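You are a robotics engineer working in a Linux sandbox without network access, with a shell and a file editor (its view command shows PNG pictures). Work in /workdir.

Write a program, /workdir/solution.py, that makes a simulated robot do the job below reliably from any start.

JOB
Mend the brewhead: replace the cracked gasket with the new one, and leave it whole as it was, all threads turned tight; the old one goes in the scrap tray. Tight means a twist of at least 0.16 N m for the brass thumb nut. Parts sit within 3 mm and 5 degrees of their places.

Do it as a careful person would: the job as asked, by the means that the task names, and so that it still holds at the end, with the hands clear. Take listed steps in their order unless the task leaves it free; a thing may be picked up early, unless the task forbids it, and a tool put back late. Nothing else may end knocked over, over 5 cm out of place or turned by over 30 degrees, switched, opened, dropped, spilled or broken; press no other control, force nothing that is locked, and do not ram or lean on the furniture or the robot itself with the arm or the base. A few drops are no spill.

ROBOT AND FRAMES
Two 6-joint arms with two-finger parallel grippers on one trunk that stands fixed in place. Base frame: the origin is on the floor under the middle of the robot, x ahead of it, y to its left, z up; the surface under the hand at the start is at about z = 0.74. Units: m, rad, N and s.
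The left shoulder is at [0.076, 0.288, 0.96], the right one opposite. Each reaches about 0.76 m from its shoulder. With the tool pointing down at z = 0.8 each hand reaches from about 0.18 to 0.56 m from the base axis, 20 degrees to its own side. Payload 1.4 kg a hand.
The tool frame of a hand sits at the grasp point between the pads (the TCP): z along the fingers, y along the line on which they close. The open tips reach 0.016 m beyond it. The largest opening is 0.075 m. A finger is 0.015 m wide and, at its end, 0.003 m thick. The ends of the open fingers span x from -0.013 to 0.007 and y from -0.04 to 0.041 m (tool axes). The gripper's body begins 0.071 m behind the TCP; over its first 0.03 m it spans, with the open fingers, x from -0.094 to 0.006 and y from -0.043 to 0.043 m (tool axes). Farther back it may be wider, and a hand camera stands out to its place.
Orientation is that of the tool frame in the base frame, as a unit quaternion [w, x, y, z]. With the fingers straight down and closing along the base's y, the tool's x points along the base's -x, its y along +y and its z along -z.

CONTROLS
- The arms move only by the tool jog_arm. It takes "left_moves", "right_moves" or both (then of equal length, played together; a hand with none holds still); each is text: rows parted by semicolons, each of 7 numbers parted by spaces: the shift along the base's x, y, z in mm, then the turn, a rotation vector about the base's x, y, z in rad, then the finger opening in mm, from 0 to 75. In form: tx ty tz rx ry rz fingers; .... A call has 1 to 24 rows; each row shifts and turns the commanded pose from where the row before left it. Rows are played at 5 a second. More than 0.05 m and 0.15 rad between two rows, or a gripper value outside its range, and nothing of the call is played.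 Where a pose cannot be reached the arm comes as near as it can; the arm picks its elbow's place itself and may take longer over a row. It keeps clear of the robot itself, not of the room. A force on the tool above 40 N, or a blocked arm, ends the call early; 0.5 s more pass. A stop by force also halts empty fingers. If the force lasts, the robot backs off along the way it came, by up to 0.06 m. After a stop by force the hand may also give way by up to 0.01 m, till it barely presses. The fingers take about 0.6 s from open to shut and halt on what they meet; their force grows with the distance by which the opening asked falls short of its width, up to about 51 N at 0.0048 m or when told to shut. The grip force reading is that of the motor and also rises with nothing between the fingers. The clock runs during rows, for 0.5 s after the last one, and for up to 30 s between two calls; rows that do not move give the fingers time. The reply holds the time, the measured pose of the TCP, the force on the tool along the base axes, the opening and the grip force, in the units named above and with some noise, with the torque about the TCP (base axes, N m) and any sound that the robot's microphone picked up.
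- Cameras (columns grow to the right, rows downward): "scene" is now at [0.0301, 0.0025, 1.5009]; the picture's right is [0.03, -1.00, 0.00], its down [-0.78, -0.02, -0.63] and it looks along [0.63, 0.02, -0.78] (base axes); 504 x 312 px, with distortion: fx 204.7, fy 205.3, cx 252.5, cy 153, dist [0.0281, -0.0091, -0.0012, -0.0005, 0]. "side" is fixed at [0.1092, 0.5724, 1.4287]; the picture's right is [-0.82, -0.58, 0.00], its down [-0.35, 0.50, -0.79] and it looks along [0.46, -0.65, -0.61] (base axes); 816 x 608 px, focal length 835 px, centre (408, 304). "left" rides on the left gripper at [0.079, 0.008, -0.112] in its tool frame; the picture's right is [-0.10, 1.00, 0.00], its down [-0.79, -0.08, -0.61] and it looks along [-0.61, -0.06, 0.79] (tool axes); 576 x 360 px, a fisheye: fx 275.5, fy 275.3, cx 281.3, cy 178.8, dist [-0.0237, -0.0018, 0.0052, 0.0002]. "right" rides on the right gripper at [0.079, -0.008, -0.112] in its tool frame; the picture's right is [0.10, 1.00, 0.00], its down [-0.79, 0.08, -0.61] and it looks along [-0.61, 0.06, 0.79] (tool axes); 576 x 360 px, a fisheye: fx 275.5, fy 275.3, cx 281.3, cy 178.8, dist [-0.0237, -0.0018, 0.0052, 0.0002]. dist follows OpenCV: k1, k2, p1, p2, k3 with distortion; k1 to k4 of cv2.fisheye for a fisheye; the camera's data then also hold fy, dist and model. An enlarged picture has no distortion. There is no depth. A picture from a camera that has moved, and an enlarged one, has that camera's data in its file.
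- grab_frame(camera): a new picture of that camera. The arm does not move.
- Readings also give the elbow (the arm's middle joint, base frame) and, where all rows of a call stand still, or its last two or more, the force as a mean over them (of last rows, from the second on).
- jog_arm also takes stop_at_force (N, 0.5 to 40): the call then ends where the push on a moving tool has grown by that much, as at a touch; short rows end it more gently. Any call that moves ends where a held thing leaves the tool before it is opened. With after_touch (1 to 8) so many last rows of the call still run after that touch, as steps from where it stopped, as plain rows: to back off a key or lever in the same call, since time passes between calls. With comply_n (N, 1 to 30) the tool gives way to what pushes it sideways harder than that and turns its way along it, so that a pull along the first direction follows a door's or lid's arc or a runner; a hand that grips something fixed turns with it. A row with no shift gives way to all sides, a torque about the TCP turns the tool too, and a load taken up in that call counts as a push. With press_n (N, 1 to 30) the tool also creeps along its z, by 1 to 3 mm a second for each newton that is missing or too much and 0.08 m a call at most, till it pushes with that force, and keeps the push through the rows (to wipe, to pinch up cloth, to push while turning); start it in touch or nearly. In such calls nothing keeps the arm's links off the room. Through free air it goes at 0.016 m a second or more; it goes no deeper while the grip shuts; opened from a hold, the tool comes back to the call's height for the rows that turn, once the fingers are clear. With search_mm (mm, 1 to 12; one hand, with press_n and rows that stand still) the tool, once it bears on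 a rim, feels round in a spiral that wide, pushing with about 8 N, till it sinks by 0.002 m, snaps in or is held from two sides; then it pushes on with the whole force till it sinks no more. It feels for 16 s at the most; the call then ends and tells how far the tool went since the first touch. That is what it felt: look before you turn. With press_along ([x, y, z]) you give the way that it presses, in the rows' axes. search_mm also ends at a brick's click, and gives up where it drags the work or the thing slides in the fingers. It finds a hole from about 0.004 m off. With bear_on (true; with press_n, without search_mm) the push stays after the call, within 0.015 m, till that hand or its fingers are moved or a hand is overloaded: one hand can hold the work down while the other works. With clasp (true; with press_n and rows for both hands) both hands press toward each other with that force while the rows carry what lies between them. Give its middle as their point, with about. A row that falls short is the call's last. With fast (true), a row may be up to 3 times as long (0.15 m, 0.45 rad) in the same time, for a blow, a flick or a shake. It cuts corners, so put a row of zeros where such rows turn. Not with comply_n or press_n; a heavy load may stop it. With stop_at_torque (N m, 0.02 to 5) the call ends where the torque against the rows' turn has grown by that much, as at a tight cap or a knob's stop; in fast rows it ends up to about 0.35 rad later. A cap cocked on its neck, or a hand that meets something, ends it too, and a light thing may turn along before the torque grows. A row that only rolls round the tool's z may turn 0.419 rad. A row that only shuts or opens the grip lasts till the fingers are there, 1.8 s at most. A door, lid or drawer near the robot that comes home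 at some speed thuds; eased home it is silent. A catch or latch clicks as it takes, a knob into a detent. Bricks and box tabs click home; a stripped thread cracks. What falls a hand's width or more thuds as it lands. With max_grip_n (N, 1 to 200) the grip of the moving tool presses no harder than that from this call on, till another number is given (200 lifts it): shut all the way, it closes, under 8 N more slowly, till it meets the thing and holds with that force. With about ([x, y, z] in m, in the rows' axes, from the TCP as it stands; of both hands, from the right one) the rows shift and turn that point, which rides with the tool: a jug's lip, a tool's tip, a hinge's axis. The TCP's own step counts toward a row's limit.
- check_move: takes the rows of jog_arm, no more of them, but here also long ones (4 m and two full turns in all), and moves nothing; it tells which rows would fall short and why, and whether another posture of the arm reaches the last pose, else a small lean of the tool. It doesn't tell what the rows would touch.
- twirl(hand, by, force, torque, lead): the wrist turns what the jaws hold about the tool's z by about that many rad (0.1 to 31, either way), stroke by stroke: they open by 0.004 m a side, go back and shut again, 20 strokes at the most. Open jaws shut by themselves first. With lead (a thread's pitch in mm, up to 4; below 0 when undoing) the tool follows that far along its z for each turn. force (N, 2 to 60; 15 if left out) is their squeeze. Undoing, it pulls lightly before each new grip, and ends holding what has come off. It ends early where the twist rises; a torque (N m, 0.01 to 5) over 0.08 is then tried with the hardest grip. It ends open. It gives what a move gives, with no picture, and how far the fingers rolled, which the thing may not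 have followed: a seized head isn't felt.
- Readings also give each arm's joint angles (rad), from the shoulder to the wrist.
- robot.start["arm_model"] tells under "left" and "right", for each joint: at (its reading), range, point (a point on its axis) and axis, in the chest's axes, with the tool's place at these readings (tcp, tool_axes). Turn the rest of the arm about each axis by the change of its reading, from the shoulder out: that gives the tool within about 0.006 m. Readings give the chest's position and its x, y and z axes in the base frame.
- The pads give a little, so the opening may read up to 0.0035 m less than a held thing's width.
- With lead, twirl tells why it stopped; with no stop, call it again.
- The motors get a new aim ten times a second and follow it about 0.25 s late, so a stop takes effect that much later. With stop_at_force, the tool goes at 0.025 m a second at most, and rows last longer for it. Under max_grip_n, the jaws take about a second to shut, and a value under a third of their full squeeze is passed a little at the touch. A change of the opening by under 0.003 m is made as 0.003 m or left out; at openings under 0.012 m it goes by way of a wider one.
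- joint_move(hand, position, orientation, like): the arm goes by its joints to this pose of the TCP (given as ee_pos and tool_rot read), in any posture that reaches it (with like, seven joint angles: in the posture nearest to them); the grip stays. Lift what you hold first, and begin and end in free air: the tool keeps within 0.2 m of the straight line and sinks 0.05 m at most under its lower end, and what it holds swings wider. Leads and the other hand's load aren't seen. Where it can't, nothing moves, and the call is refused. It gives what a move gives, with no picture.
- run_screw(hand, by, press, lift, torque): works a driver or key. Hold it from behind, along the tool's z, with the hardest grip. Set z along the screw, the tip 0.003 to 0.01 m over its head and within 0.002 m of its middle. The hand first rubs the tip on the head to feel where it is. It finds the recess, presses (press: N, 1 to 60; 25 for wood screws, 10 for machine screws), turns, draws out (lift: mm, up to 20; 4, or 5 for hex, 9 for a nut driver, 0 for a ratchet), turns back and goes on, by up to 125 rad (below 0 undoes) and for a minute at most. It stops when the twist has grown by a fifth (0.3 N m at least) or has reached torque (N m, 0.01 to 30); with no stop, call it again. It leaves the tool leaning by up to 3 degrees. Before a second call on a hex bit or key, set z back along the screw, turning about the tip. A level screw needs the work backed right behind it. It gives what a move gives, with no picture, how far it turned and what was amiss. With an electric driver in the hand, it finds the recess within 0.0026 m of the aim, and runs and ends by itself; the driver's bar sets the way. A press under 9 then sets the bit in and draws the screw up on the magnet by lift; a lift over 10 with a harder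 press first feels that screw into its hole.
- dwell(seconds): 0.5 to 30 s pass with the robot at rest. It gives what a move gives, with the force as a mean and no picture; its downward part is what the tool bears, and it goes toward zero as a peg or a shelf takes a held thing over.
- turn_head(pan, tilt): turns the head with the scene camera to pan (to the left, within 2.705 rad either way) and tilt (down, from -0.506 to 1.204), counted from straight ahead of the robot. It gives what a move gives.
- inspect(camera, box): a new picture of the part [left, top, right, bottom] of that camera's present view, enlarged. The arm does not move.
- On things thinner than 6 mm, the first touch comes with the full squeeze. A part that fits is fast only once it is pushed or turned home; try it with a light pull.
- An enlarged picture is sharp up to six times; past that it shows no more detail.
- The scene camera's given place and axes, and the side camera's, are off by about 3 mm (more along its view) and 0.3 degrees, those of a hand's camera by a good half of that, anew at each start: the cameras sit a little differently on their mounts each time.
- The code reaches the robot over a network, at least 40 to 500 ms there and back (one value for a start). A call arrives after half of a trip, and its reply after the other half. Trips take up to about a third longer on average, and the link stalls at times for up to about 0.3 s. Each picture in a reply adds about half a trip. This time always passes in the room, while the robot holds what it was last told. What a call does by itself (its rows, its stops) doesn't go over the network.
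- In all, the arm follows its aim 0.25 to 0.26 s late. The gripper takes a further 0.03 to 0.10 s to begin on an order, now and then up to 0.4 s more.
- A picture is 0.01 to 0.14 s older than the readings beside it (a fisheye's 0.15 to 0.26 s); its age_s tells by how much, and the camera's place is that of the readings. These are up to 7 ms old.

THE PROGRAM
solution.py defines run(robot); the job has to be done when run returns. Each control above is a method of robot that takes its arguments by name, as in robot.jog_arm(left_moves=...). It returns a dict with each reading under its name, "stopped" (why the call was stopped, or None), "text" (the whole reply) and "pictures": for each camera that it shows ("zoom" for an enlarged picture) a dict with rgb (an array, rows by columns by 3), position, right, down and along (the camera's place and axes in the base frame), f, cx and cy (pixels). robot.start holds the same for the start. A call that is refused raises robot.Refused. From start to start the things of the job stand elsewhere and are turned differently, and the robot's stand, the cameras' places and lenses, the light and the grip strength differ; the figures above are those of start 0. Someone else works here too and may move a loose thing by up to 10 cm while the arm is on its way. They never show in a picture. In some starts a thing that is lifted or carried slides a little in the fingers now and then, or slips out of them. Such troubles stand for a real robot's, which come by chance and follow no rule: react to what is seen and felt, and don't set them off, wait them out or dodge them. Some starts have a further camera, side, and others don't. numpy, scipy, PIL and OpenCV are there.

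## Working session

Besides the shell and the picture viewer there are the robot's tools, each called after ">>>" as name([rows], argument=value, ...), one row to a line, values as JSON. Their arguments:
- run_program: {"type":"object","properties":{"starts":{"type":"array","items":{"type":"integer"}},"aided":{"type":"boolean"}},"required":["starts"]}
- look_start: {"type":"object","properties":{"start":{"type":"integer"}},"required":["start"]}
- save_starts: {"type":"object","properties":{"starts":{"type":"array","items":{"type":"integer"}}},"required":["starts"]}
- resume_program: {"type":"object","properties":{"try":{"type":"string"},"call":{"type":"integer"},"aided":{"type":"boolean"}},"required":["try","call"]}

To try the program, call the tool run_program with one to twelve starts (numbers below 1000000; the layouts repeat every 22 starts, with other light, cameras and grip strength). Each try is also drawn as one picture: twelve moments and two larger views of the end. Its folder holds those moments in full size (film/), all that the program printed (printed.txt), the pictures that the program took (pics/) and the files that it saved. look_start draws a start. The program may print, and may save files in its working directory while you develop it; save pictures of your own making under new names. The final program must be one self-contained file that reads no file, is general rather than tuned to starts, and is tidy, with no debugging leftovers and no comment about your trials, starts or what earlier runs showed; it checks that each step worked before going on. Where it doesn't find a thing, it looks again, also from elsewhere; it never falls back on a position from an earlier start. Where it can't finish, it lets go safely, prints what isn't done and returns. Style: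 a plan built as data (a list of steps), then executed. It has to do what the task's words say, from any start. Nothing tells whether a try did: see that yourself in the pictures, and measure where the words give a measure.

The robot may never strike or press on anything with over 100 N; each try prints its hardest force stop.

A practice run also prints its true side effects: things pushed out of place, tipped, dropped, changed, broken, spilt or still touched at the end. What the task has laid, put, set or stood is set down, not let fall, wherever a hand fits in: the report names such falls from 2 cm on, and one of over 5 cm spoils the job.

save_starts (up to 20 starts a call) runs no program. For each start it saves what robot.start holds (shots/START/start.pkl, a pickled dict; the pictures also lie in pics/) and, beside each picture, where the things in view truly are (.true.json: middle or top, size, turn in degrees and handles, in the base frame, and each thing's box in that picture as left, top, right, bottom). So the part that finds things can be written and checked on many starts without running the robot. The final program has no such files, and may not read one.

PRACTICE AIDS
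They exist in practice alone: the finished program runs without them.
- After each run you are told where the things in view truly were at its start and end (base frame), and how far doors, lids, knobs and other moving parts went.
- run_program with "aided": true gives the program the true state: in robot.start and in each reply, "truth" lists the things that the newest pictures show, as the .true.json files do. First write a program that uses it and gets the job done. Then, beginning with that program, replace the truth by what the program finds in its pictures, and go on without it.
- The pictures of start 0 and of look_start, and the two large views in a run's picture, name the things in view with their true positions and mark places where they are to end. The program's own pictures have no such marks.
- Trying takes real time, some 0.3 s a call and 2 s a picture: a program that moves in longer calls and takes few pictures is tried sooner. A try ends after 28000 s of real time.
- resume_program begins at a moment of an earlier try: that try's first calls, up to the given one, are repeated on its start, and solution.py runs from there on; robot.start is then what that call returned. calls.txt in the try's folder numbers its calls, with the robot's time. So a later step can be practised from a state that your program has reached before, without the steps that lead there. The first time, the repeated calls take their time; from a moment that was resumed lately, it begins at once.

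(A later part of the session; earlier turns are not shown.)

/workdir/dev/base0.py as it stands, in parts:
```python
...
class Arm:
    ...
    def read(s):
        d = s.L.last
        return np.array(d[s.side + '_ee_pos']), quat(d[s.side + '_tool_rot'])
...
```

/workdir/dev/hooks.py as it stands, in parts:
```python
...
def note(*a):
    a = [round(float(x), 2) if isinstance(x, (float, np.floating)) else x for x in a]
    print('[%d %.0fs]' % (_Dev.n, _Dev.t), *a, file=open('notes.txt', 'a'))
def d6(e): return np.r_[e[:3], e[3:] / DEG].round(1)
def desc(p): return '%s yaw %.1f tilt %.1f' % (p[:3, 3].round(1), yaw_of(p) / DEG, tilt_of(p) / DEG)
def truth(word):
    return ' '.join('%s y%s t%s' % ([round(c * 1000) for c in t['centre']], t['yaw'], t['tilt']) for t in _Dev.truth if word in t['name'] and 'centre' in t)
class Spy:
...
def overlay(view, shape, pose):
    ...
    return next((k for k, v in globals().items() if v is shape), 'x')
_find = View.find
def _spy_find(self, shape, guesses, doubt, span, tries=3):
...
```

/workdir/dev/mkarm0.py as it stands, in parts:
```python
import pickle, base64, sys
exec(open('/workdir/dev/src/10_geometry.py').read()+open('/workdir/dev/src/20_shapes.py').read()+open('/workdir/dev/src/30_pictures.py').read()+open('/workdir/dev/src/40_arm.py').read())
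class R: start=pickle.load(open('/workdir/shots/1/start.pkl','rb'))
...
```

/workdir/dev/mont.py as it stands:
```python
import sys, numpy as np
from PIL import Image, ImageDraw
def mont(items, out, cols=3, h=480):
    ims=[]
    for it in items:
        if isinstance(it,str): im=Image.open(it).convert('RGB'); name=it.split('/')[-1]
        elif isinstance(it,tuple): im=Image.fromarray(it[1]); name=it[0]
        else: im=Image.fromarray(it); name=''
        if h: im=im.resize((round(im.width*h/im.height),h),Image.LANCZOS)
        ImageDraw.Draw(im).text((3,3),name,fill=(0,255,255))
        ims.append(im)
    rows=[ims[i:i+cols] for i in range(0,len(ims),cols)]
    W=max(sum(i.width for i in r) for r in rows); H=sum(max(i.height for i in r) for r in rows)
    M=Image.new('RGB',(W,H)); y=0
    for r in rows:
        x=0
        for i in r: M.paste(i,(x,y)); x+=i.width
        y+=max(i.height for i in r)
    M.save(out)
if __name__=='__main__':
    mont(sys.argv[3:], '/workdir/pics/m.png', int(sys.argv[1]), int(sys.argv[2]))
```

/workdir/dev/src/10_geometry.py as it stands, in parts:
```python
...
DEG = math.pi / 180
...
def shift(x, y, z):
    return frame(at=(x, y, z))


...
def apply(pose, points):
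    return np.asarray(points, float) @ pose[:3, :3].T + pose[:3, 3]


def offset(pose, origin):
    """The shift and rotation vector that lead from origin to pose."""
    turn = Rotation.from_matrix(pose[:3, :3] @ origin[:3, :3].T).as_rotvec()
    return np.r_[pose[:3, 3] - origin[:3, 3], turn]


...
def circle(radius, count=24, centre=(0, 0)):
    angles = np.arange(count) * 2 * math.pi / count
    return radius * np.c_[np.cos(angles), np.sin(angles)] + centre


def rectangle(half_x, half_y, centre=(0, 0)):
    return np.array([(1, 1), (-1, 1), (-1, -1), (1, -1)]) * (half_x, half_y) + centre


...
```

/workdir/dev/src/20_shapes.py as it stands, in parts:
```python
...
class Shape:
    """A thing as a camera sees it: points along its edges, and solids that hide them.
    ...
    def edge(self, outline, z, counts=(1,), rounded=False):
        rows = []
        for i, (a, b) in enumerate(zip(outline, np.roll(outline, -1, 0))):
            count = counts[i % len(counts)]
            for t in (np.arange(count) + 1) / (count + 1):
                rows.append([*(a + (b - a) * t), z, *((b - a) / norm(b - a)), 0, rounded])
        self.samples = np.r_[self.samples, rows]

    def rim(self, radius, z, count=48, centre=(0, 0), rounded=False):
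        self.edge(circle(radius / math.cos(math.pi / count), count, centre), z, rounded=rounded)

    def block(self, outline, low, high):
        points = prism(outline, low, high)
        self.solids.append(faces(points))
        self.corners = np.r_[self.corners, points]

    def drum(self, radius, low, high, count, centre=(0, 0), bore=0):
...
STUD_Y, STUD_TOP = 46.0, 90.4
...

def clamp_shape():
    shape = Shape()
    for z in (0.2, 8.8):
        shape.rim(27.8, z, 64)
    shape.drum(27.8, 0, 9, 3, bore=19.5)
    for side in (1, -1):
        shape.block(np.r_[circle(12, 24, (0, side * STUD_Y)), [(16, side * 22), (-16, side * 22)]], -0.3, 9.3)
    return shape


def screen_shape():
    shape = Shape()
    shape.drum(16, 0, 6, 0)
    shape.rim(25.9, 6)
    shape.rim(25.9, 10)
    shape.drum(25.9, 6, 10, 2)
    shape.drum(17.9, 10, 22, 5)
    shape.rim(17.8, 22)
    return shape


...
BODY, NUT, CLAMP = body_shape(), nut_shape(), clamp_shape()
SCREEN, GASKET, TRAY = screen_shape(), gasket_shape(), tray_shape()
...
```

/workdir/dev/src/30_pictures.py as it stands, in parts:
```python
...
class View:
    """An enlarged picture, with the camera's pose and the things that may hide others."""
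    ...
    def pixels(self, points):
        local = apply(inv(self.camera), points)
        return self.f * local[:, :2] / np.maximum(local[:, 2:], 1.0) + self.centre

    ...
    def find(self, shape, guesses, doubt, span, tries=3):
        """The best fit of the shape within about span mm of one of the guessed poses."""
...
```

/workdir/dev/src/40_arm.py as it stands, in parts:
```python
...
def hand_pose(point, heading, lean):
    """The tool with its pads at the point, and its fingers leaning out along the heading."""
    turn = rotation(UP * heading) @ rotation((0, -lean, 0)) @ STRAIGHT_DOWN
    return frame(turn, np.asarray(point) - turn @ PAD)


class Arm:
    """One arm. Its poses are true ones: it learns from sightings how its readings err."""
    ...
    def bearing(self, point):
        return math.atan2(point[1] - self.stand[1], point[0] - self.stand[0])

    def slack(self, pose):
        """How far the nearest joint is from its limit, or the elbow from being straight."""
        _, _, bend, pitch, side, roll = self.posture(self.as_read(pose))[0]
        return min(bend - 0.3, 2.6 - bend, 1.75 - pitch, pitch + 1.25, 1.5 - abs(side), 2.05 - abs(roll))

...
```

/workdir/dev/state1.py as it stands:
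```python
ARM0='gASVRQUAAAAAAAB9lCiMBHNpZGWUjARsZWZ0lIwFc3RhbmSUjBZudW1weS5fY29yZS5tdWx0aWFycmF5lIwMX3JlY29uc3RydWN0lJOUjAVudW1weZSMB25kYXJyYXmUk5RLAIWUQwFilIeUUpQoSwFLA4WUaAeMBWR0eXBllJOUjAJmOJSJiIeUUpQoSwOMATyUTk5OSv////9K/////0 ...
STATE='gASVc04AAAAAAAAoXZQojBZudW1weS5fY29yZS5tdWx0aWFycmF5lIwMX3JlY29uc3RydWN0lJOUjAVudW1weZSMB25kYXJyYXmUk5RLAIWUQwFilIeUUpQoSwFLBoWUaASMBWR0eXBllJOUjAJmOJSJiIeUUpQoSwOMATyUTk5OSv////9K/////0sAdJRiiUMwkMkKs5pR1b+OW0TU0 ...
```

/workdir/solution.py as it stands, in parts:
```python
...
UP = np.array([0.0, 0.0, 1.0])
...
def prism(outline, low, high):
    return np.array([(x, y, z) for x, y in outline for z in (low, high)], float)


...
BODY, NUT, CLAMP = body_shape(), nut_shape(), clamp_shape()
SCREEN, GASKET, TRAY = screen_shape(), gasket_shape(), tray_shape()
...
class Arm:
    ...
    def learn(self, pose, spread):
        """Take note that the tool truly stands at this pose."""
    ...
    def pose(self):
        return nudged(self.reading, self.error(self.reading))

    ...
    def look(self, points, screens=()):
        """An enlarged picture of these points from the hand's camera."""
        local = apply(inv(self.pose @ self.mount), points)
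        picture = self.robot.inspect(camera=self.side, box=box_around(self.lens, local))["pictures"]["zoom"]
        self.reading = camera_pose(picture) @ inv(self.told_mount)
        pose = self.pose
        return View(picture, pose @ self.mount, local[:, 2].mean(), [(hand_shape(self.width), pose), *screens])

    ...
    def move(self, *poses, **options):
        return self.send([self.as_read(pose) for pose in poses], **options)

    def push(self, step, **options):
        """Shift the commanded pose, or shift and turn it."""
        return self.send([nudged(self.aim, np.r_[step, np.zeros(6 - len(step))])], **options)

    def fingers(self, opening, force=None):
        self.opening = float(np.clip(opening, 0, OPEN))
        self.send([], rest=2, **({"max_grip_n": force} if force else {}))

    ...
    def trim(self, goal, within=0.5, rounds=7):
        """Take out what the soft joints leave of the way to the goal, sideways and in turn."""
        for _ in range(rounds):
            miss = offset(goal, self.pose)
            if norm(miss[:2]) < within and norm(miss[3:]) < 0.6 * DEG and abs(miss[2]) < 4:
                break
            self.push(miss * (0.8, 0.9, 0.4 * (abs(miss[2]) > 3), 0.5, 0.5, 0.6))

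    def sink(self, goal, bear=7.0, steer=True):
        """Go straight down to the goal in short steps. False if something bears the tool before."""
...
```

View /workdir/pics/m.png

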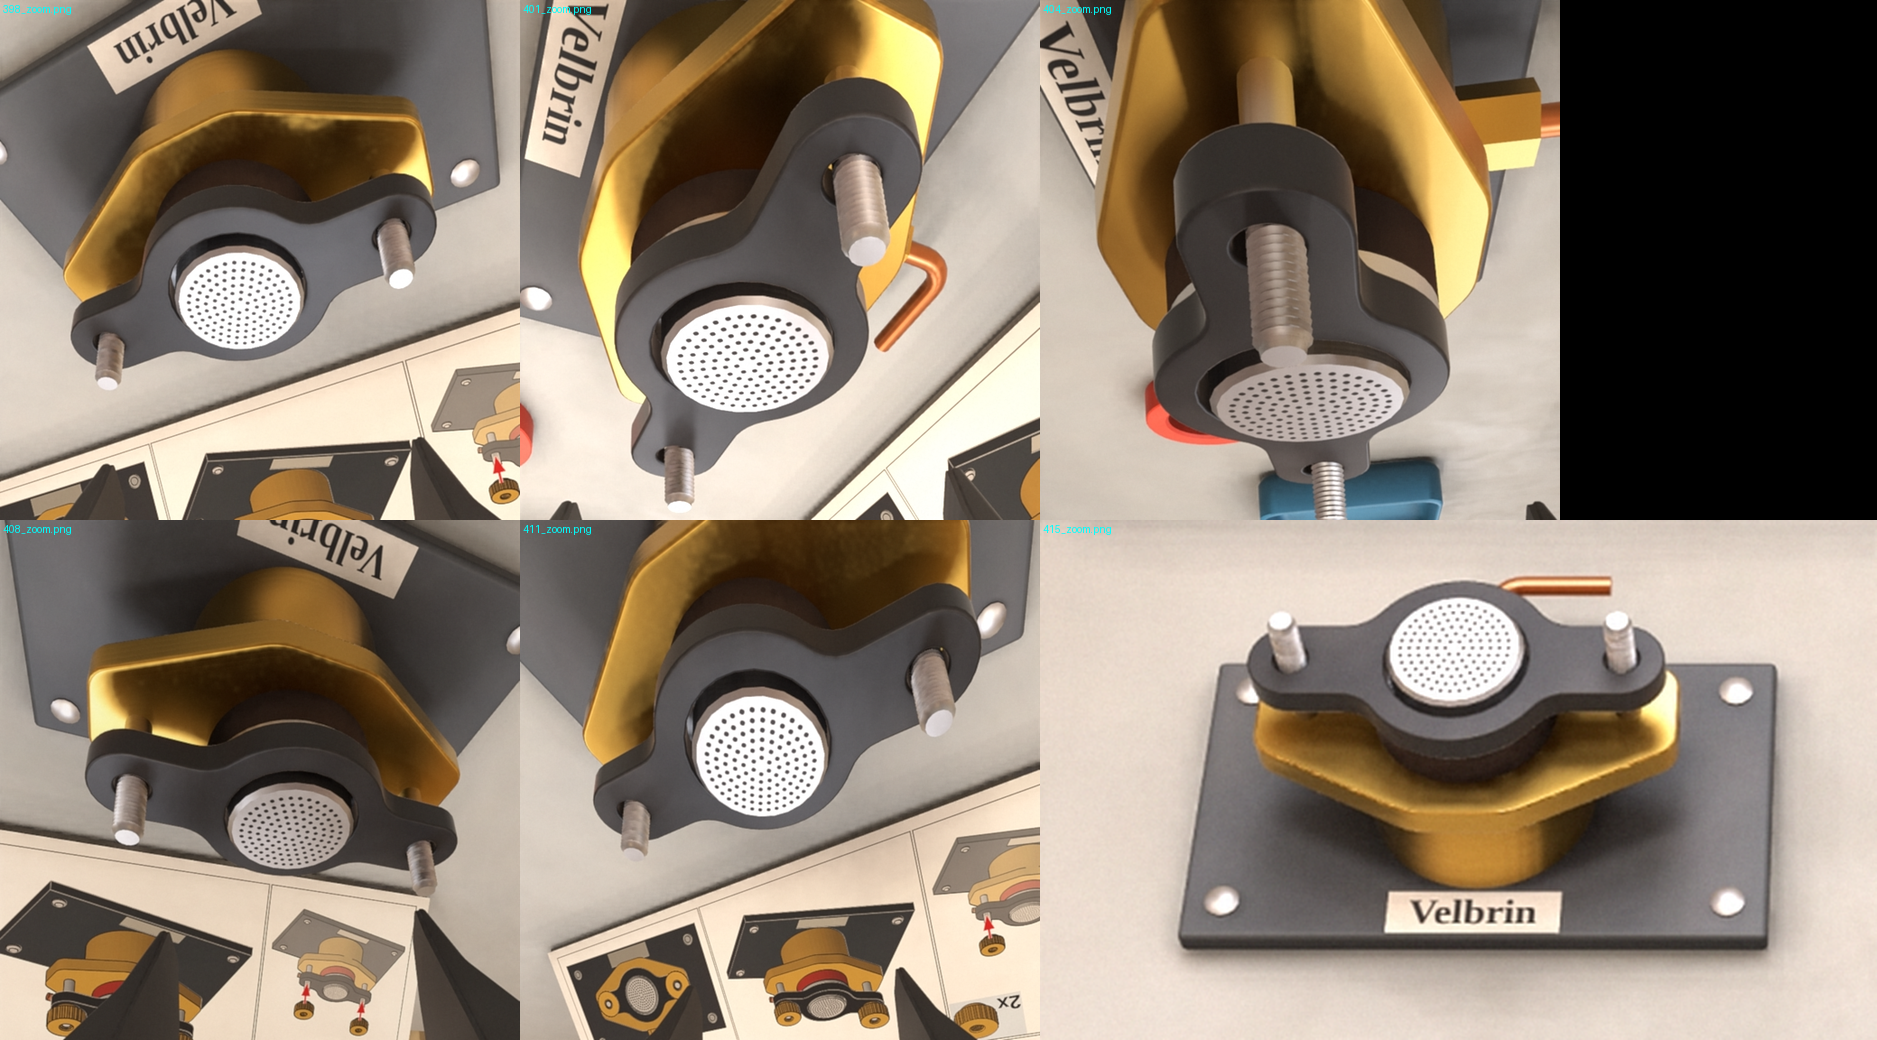

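```bash
cd /workdir && cat > dev/lib.py <<'EOF'
import glob, pickle, sys, os
sys.path.insert(0,'/workdir/dev')
from mont import mont
exec(''.join(open(f).read() for f in sorted(glob.glob('/workdir/dev/src/*.py'))))
_h=open('/workdir/dev/hooks.py').read()
exec(_h[:_h.index('_find = View.find')])
def load(path):
    d=pickle.load(open(path,'rb'))
    v=View.__new__(View); v.rgb=d['rgb'].astype(np.float32); v.f=d['f']; v.centre=d['centre']; v.per_mm=d['per_mm']; v.camera=d['camera']
    v.size=np.array(v.rgb.shape[1::-1]); v.image=cv2.GaussianBlur(v.rgb,(0,0),0.8)@View.CHANNELS; v.ridges=None
    sc=[]
    for s,p in d['screens']:
        if isinstance(s,str): sc.append((globals()[s],p))
        else:
            sh=Shape(); sh.solids=s; sc.append((sh,p))
    v.screens=sc
    return v,d
def rectify(v, pose, z, hx, hy, k=8):
    ys,xs=np.meshgrid(np.arange(hy,-hy,-1/k),np.arange(hx,-hx,-1/k))
    pts=np.c_[xs.ravel(),ys.ravel(),np.full(xs.size,z)]
    px=v.pixels(apply(pose,pts)).reshape(*xs.shape,2).astype(np.float32)
    return np.clip(cv2.remap(v.rgb,px,None,cv2.INTER_CUBIC),0,255).astype(np.uint8)
EOF
cat > /tmp/a.py <<'EOF'
exec(open('/workdir/dev/lib.py').read())
ims=[]
for f in sorted(glob.glob('runs/007_start1/*CLAMP.pkl')):
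    v,d=load(f)
    im=rectify(v,d['pose'],9,32,62)
    im=(255*(im/255)**.6).astype(np.uint8)
    def P(x,y): return (int((62-y)*8),int((32-x)*8))
    for r,c in ((28,(0,0)),(20,(0,0)),(12,(0,46)),(12,(0,-46)),(5,(0,46)),(5,(0,-46))):
        for x,y in circle(r,int(r*3),c): cv2.circle(im,P(x,y),1,(0,255,0),-1)
    for y in range(-46,47,2):
        for x in (12,-12): cv2.circle(im,P(x,y),1,(255,0,0),-1)
    ims.append(im)
mont([ims[i] for i in (0,1,3,4)],'pics/m.png',2,0)
class R: start=pickle.load(open('/workdir/shots/1/start.pkl','rb'))
A=Arm(R,'left')
for p in ((550,130,812),(550,84,828),(550,176,828)):
  print(p, A.bearing(p)/DEG)
  for l in (0,10,15,20,25,30,35):
    print(l,[round(A.slack(hand_pose(p,A.bearing(p)+h*DEG,l*DEG)),2) for h in (-100,-90,-80,-70,-60,-50,0,50,60,70,80,90,100)])
print(R.start['arm_model']['left'])
EOF
python3 /tmp/a.py | sed 's/np.float64//g'
```

```text
(550, 130, 812) -19.138616397210942
0 [(0.15), (-0.01), (-0.3), (-0.3), (-0.3), (-0.3), (-0.3), (-0.3), (-0.3), (-0.3), (-0.3), (-0.01), (0.14)]
10 [(0.01), (0.01), (0.02), (0.02), (0.03), (0.03), (0.04), (0.03), (0.03), (0.02), (0.02), (0.01), (0.01)]
15 [(-0.13), (0.0), (0.09), (0.17), (0.22), (0.27), (0.38), (0.27), (0.22), (0.16), (0.09), (0.0), (-0.13)]
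20 [(-0.3), (-0.02), (0.15), (0.27), (0.36), (0.44), (0.6), (0.44), (0.36), (0.27), (0.15), (-0.03), (-0.3)]
25 [(-0.3), (-0.07), (0.19), (0.35), (0.47), (0.57), (0.78), (0.57), (0.47), (0.35), (0.19), (-0.08), (-0.3)]
30 [(-0.3), (-0.17), (0.22), (0.42), (0.57), (0.69), (0.94), (0.69), (0.57), (0.42), (0.21), (-0.18), (-0.3)]
35 [(-0.3), (-0.3), (0.23), (0.47), (0.65), (0.79), (1.07), (0.79), (0.65), (0.47), (0.23), (-0.3), (-0.3)]
(550, 84, 828) -23.791312609712726
0 [(-0.3), (-0.3), (-0.3), (-0.3), (-0.3), (-0.3), (-0.3), (-0.3), (-0.3), (-0.3), (-0.3), (-0.3), (-0.3)]
10 [(-0.3), (-0.3), (-0.3), (-0.3), (-0.3), (-0.3), (-0.3), (-0.3), (-0.3), (-0.3), (-0.3), (-0.3), (-0.3)]
15 [(-0.3), (-0.3), (-0.3), (-0.3), (-0.3), (-0.18), (0.08), (-0.18), (-0.3), (-0.3), (-0.3), (-0.3), (-0.3)]
20 [(-0.3), (-0.3), (-0.3), (-0.19), (0.06), (0.18), (0.4), (0.18), (0.05), (-0.2), (-0.3), (-0.3), (-0.3)]
25 [(-0.3), (-0.3), (-0.3), (0.03), (0.23), (0.37), (0.62), (0.37), (0.23), (0.03), (-0.3), (-0.3), (-0.3)]
30 [(-0.3), (-0.3), (-0.3), (0.15), (0.36), (0.51), (0.79), (0.51), (0.36), (0.15), (-0.3), (-0.3), (-0.3)]
35 [(-0.3), (-0.3), (-0.3), (0.24), (0.47), (0.63), (0.95), (0.63), (0.47), (0.24), (-0.3), (-0.3), (-0.3)]
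(550, 176, 828) -14.208707034525668
0 [(0.24), (0.18), (0.04), (-0.19), (-0.3), (-0.3), (-0.3), (-0.3), (-0.3), (-0.2), (0.04), (0.18), (0.24)]
10 [(0.16), (0.19), (0.2), (0.2), (0.2), (0.2), (0.21), (0.2), (0.2), (0.2), (0.19), (0.19), (0.16)]
15 [(0.1), (0.18), (0.25), (0.3), (0.35), (0.39), (0.48), (0.39), (0.35), (0.3), (0.25), (0.18), (0.1)]
20 [(0.02), (0.16), (0.28), (0.38), (0.46), (0.53), (0.68), (0.53), (0.46), (0.38), (0.28), (0.16), (0.01)]
25 [(-0.17), (0.13), (0.3), (0.44), (0.56), (0.65), (0.85), (0.65), (0.56), (0.44), (0.3), (0.13), (-0.17)]
30 [(-0.3), (0.1), (0.31), (0.49), (0.65), (0.76), (0.99), (0.76), (0.65), (0.49), (0.31), (0.1), (-0.3)]
35 [(-0.3), (0.04), (0.32), (0.54), (0.73), (0.86), (1.13), (0.86), (0.73), (0.54), (0.32), (0.04), (-0.3)]
{'at': [0.23702, 0.16965, 0.0, 1.58197, 1.38213, 1.56731, 0.23614], 'range': [[-2.58309, 3.01942], [-1.53589, 2.05949], [0.0, 0.0], [0.03491, 3.05433], [-1.53589, 1.53589], [0.03491, 3.10669], [-2.05949, 2.05949]], 'point': [[0.06, 0.3, -0.0409], [0.0794, 0.2953, 0.0], [0.0794, 0.2953, 0.0], [0.1227, 0.2848, 0.2602], [0.3675, 0.2257, 0.2752], [0.4065, 0.2163, 0.2015], [0.3683, 0.2254, 0.1659]], 'axis': [[0.0, 0.0, -1.0], [0.2347, 0.9721, 0.0], [0.0, 0.0, 0.0], [0.2347, 0.9721, 0.0], [0.2347, 0.9721, 0.0], [0.972, -0.2347, 0.0079], [-0.0068, 0.0053, 1.0]], 'slides': [False, False, False, False, False, False, False], 'tcp': [0.3252, 0.2248, 0.0346], 'tool_axes': [[-1.0, 0.0008, -0.0068], [0.0008, 1.0, -0.0053], [0.0068, -0.0053, -1.0]]}
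```

View /workdir/pics/m.png

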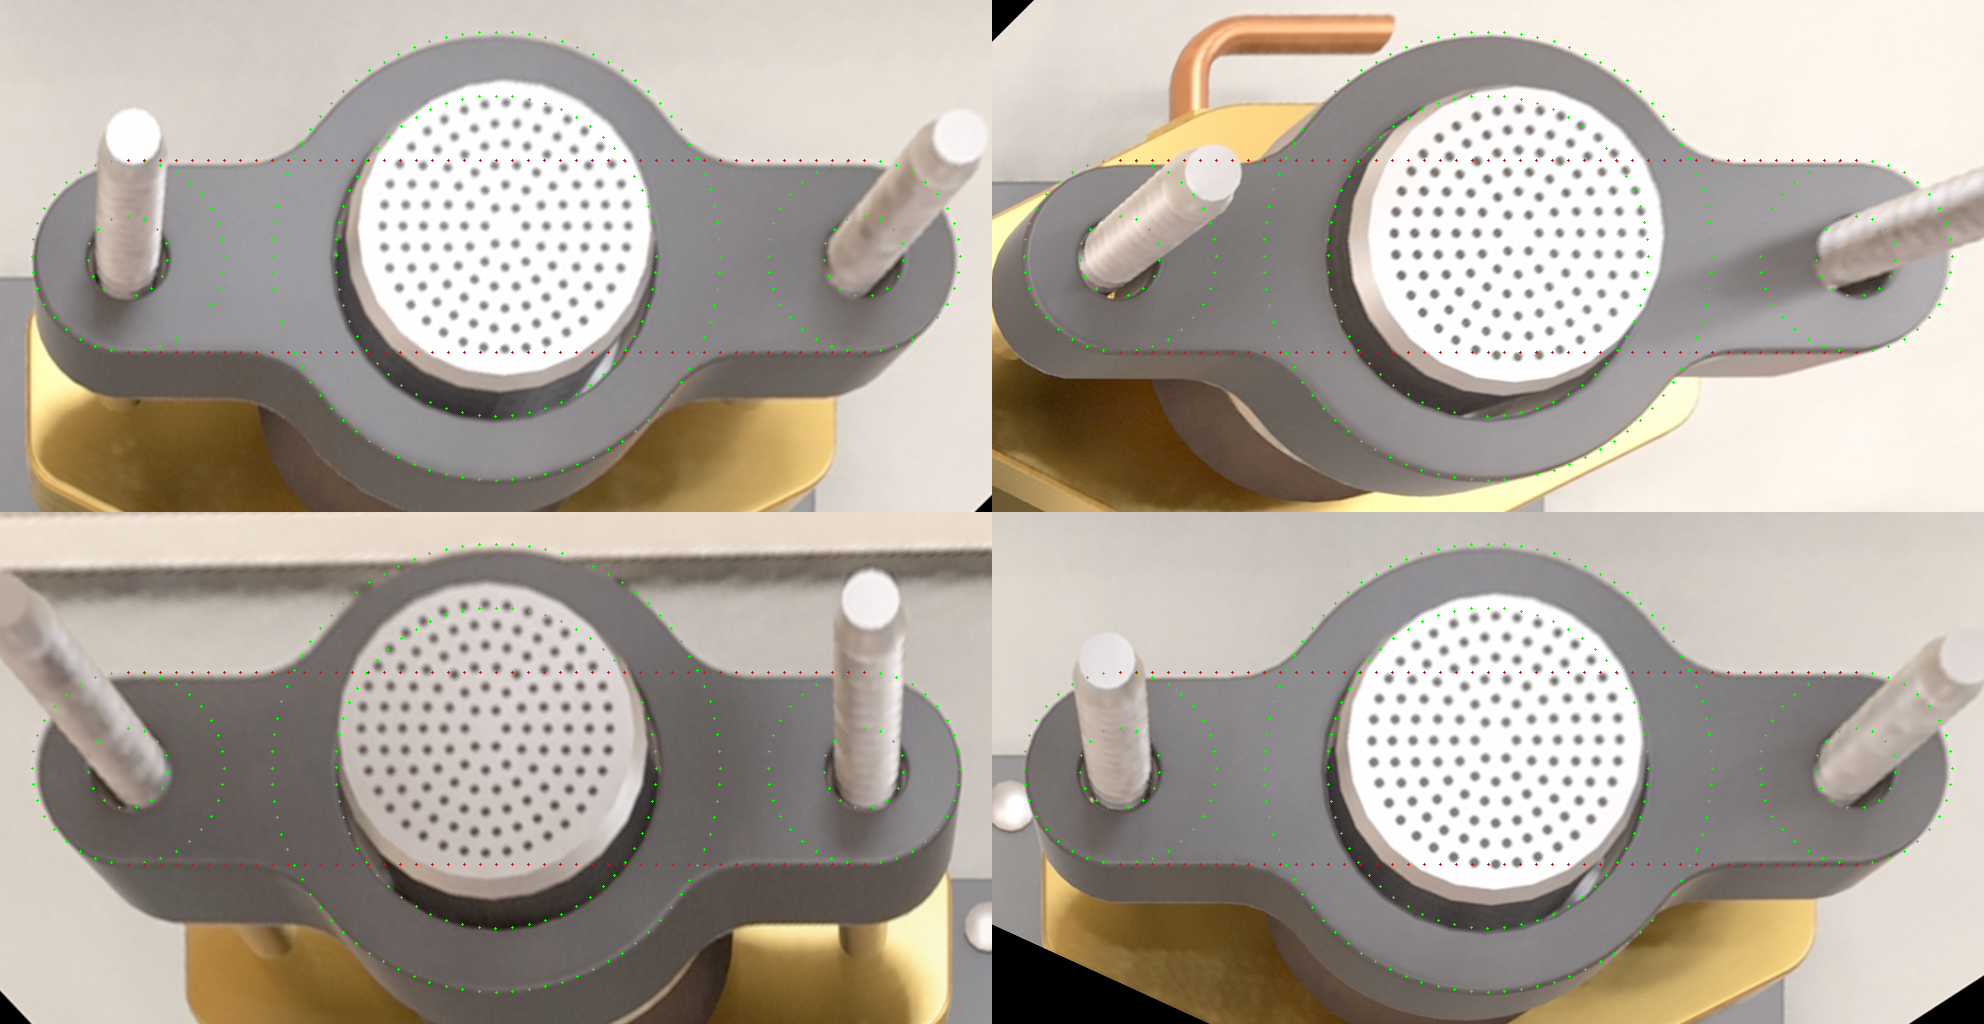

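```bash
cd /workdir && python3 - <<'EOF'
import re
p='dev/src/20_shapes.py'; s=open(p).read()
a=s.index('def clamp_shape'); b=s.index('def screen_shape')
s=s[:a]+'''def clamp_shape():
    shape = Shape()
    quarter = np.r_[circle(27.8, 72)[1:11], [(14.4, 24.2), (12.5, 27.5), (11.8, 31)], circle(11.8, 36, (0, STUD_Y))[:9]]
    half = np.r_[[(27.8, 0)], quarter, [(0, STUD_Y + 11.8)], quarter[::-1] * (-1, 1)]
    outline = np.r_[half, -half]
    counts = np.ceil(norm(np.roll(outline, -1, 0) - outline, axis=1) / 3).astype(int)
    shape.edge(outline, 0.1, counts)
    shape.edge(outline, 8.8, counts)
    shape.rim(20.1, 8.9)
    shape.drum(27.8, 0, 9, 3, bore=20)
    for side in (1, -1):
        shape.drum(11.8, 0, 9, 3, (0, side * STUD_Y), bore=5)
        shape.rim(5.1, 8.9, 16, (0, side * STUD_Y))
        shape.block(rectangle(11.8, 9, (0, side * 31)), 0, 9)
    return shape


'''+s[b:]
open(p,'w').write(s)
EOF
cat > /tmp/a.py <<'EOF'
exec(open('/workdir/dev/lib.py').read())
ims=[]
for f in sorted(glob.glob('runs/007_start1/*CLAMP.pkl')):
    v,d=load(f)
    H=shift(550,130,740)
    v.screens+= [(BODY,H),(SCREEN,H@shift(0,0,56))]
    import time; t=time.time()
    m=v.find(CLAMP,d['guesses'],np.r_[3,3,3,.05,.05,.05],4); print(m.score, d6(offset(m.pose,d['guesses'][0])), np.sqrt(np.diag(m.spread)), time.time()-t)
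    ims.append(overlay(v,CLAMP,m.pose))
mont(ims,'pics/m.png',3,500)
from PIL import Image
print(Image.open('runs/007_start1/pics/415_zoom.png').size, open('runs/007_start1/pics/415_zoom.json').read())
EOF
python3 /tmp/a.py
```

```text
0.808377742767334 [-1.3 -1.3 -0.6 -0.3  0.5 -0.4] [0.22 0.1  0.27 0.01 0.   0.  ] 0.09348225593566895
0.8569270968437195 [-1.1  0.   0.1  0.1  0.2 -0. ] [0.15 0.27 0.27 0.   0.01 0.  ] 0.08962178230285645
0.8712262511253357 [-1.   0.2  0.3  0.1 -0.1  0.1] [0.08 0.39 0.2  0.   0.01 0.  ] 0.08811593055725098
0.8175373673439026 [-1.3 -0.3 -0.1 -0.1  0.3  0. ] [0.2  0.09 0.19 0.   0.   0.  ] 0.08686232566833496
0.8176678419113159 [-1.   0.2  0.3  0.4  0.6  0.3] [0.12 0.08 0.17 0.   0.   0.  ] 0.08786582946777344
(504, 313) {"position": [0.0237, -0.0001, 1.4928], "right": [-0.001, -1.0, 0.0], "down": [-0.8411, 0.0008, -0.5409], "along": [0.5409, -0.0005, -0.8411], "f": 1860.3, "cx": 525.5, "cy": 251.4, "age_s": 0.033}
```

View /workdir/pics/m.png

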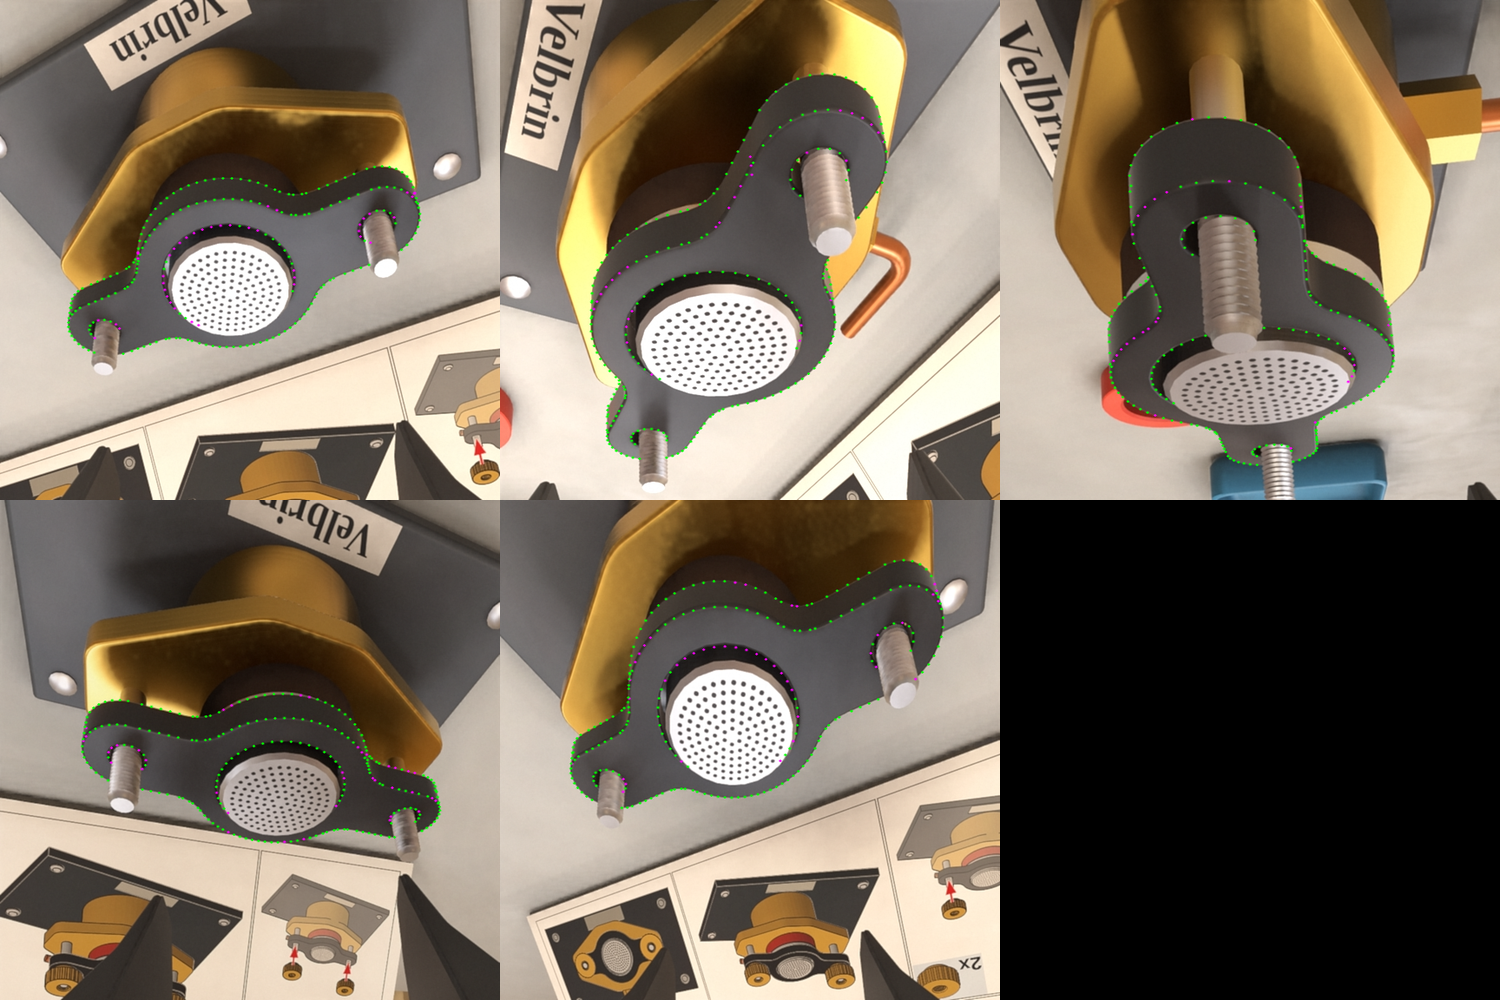

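```bash
cd /workdir && cat > dev/exp4.py <<'EOF'


def run(robot):
    import base64
    robot = Spy(robot)
    A = Arm.__new__(Arm)
    A.__dict__.update(_pk.loads(base64.b64decode(ARM0)))
    A.robot = robot
    A.sightings, A.weights, A.mount, A.aim, nuts = _pk.loads(base64.b64decode(STATE))
    A.note(robot.start); A.opening = 46
    H = shift(550, 130, 740)
    P = dict(cracked=[GASKET, H @ shift(0, 0, 50)], screen=[SCREEN, H @ shift(0, 0, 56)], clamp=[CLAMP, H @ shift(0, 0, 66)], new=[GASKET, shift(498, -30, 740)], nut=[NUT, nuts[0]], thumb=[NUT, nuts[1]], body=[BODY, H])
    held = {}
    def screens(but):
        for k in held: P[k][1] = A.pose @ held[k]
        return [tuple(v) for k, v in P.items() if k != but]
    def sight():
        v = A.look(apply(H, BODY.corners * 1.1), screens('body'))
        m = v.find(BODY, [H], np.r_[[3] * 3, [.5 * DEG] * 3], 8)
        if m.score > 0.5:
            p = H @ inv(m.pose) @ A.pose
            A.learn(p, np.zeros((6, 6)))
    def see(k, doubt=np.r_[3, 3, 2, .05, .05, .03]):
        sc = screens(k); shape, pose = P[k]
        c = shape.corners.mean(0)
        v = A.look(apply(pose, c + (shape.corners - c) * 1.3), sc)
        m = v.find(shape, [pose], doubt, 5)
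        if m.score > 0.4: P[k][1] = m.pose
        if k in held: held[k] = inv(A.pose) @ P[k][1]
        note('see', k, desc(m.pose), '| mid', apply(m.pose, (shape.corners.max(0) + shape.corners.min(0)) / 2), '|', truth(k))
    def F(): return A.reply['left_force'], round(A.lag, 1)
    def pick(k, z, h, op, force, lean=25 * DEG):
        A.fingers(op)
        c = P[k][1][:3, 3] + UP * z
        A.move(hand_pose([*c[:2], 880], h, lean), hand_pose(c + UP * 25, h, lean), rest=2); sight(); see(k)
        c = P[k][1][:3, 3] + UP * z
        A.trim(hand_pose(c + UP * 25, h, lean))
        note('sink', A.sink(hand_pose(c, h, lean)), d6(offset(A.pose, hand_pose(c, h, lean))))
        for f in force:
            A.fingers(0, f); note('closed', f, A.width, A.reply['left_grip_force']); see(k)
        held[k] = inv(A.pose) @ P[k][1]
        for _ in range(6):
            A.push((0, 0, 7)); note('up', A.pose[:3, 3], F(), A.width, truth(k))
        A.push((0, 0, 15), rest=2); sight(); see(k)
    def place(k, goal, h, op, lean=25 * DEG, above=25):
        def tool(up):
            t = hand_pose((0, 0, 0), h, lean)
            return shift(*(np.array(goal) + UP * up - (t @ held[k])[:3, 3])) @ t
        A.move(shift(0, 0, max(0, 860 - P[k][1][2, 3])) @ A.pose, tool(860 - goal[2]), tool(above), rest=2); sight(); see(k)
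        A.trim(tool(above)); sight(); see(k)
        note('sink', A.sink(tool(-3)), d6(offset(A.pose, tool(0))), F()); see(k)
        A.fingers(op); del held[k]; see(k)
        A.push((0, 0, 30), rest=2); see(k)
        A.move(shift(0, 0, 890 - A.pose[2, 3]) @ A.pose)
    A.move(hand_pose((500, 200, 880), -19 * DEG, 25 * DEG))
    pick('clamp', 9.5, -65 * DEG, 72, (50,)); place('clamp', (350, 150, 740), -65 * DEG, 72)
    pick('screen', 19.5, -30 * DEG, 52, (40,)); place('screen', (440, 60, 740), -30 * DEG, 52)
    pick('cracked', 10, -60 * DEG, 70, (3, 6, 10)); place('cracked', (360, -20, 740), -45 * DEG, 70)
    for p, h, l in (((550, 130, 860), -19, 25), ((560, 100, 860), -70, 30), ((600, 115, 870), -19, 35)):
        A.move(hand_pose(p, h * DEG, l * DEG), rest=2); sight()
        A.look(apply(H, prism(circle(30), 50, 56))).find(GASKET, [H @ shift(0, 0, 50)], np.full(6, 1e-4), 1)
EOF
cat dev/src/[1-4]*.py dev/hooks.py dev/state1.py dev/exp4.py > solution.py
```

```text
(no output)
```

>>> resume_program(try="006_start1", call=346, aided=true)

```text
start 1: the program ran to its end; ended at 724 s after 163 calls; force stops 0; side effects: none; picture: runs/008_start1/film.png
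truly, at the start (base frame, m): new gasket middle [0.498, -0.03, 0.746], turned -80.0 degrees; shower screen middle [0.55, 0.13, 0.807], turned -90.0 degrees; black clamp plate middle [0.55, 0.13, 0.81], turned -90.0 degrees; brass thumb nut middle [0.55, 0.176, 0.824], turned -90.0 degrees; brass thumb nut middle [0.55, 0.084, 0.824], turned -90.0 degrees; cracked gasket middle [0.55, 0.13, 0.796], turned -90.0 degrees; scrap tray top [0.55, -0.19, 0.744], turned -90.0 degrees; scrap tray middle [0.55, -0.19, 0.752], turned -90.0 degrees
truly, at the end (base frame, m): new gasket middle [0.498, -0.03, 0.746], turned -80.0 degrees; shower screen middle [0.442, 0.055, 0.751], turned -90.0 degrees; black clamp plate middle [0.352, 0.151, 0.744], turned -90.0 degrees; brass thumb nut middle [0.441, 0.301, 0.748], turned -111.0 degrees; brass thumb nut middle [0.425, 0.22, 0.748], turned -124.0 degrees; cracked gasket middle [0.36, -0.019, 0.746], turned -80.0 degrees; scrap tray top [0.55, -0.19, 0.744], turned -90.0 degrees; leaflet middle [0.767, 0.065, 0.873], turned -89.0 degrees; scrap tray middle [0.55, -0.19, 0.752], turned -90.0 degrees
```

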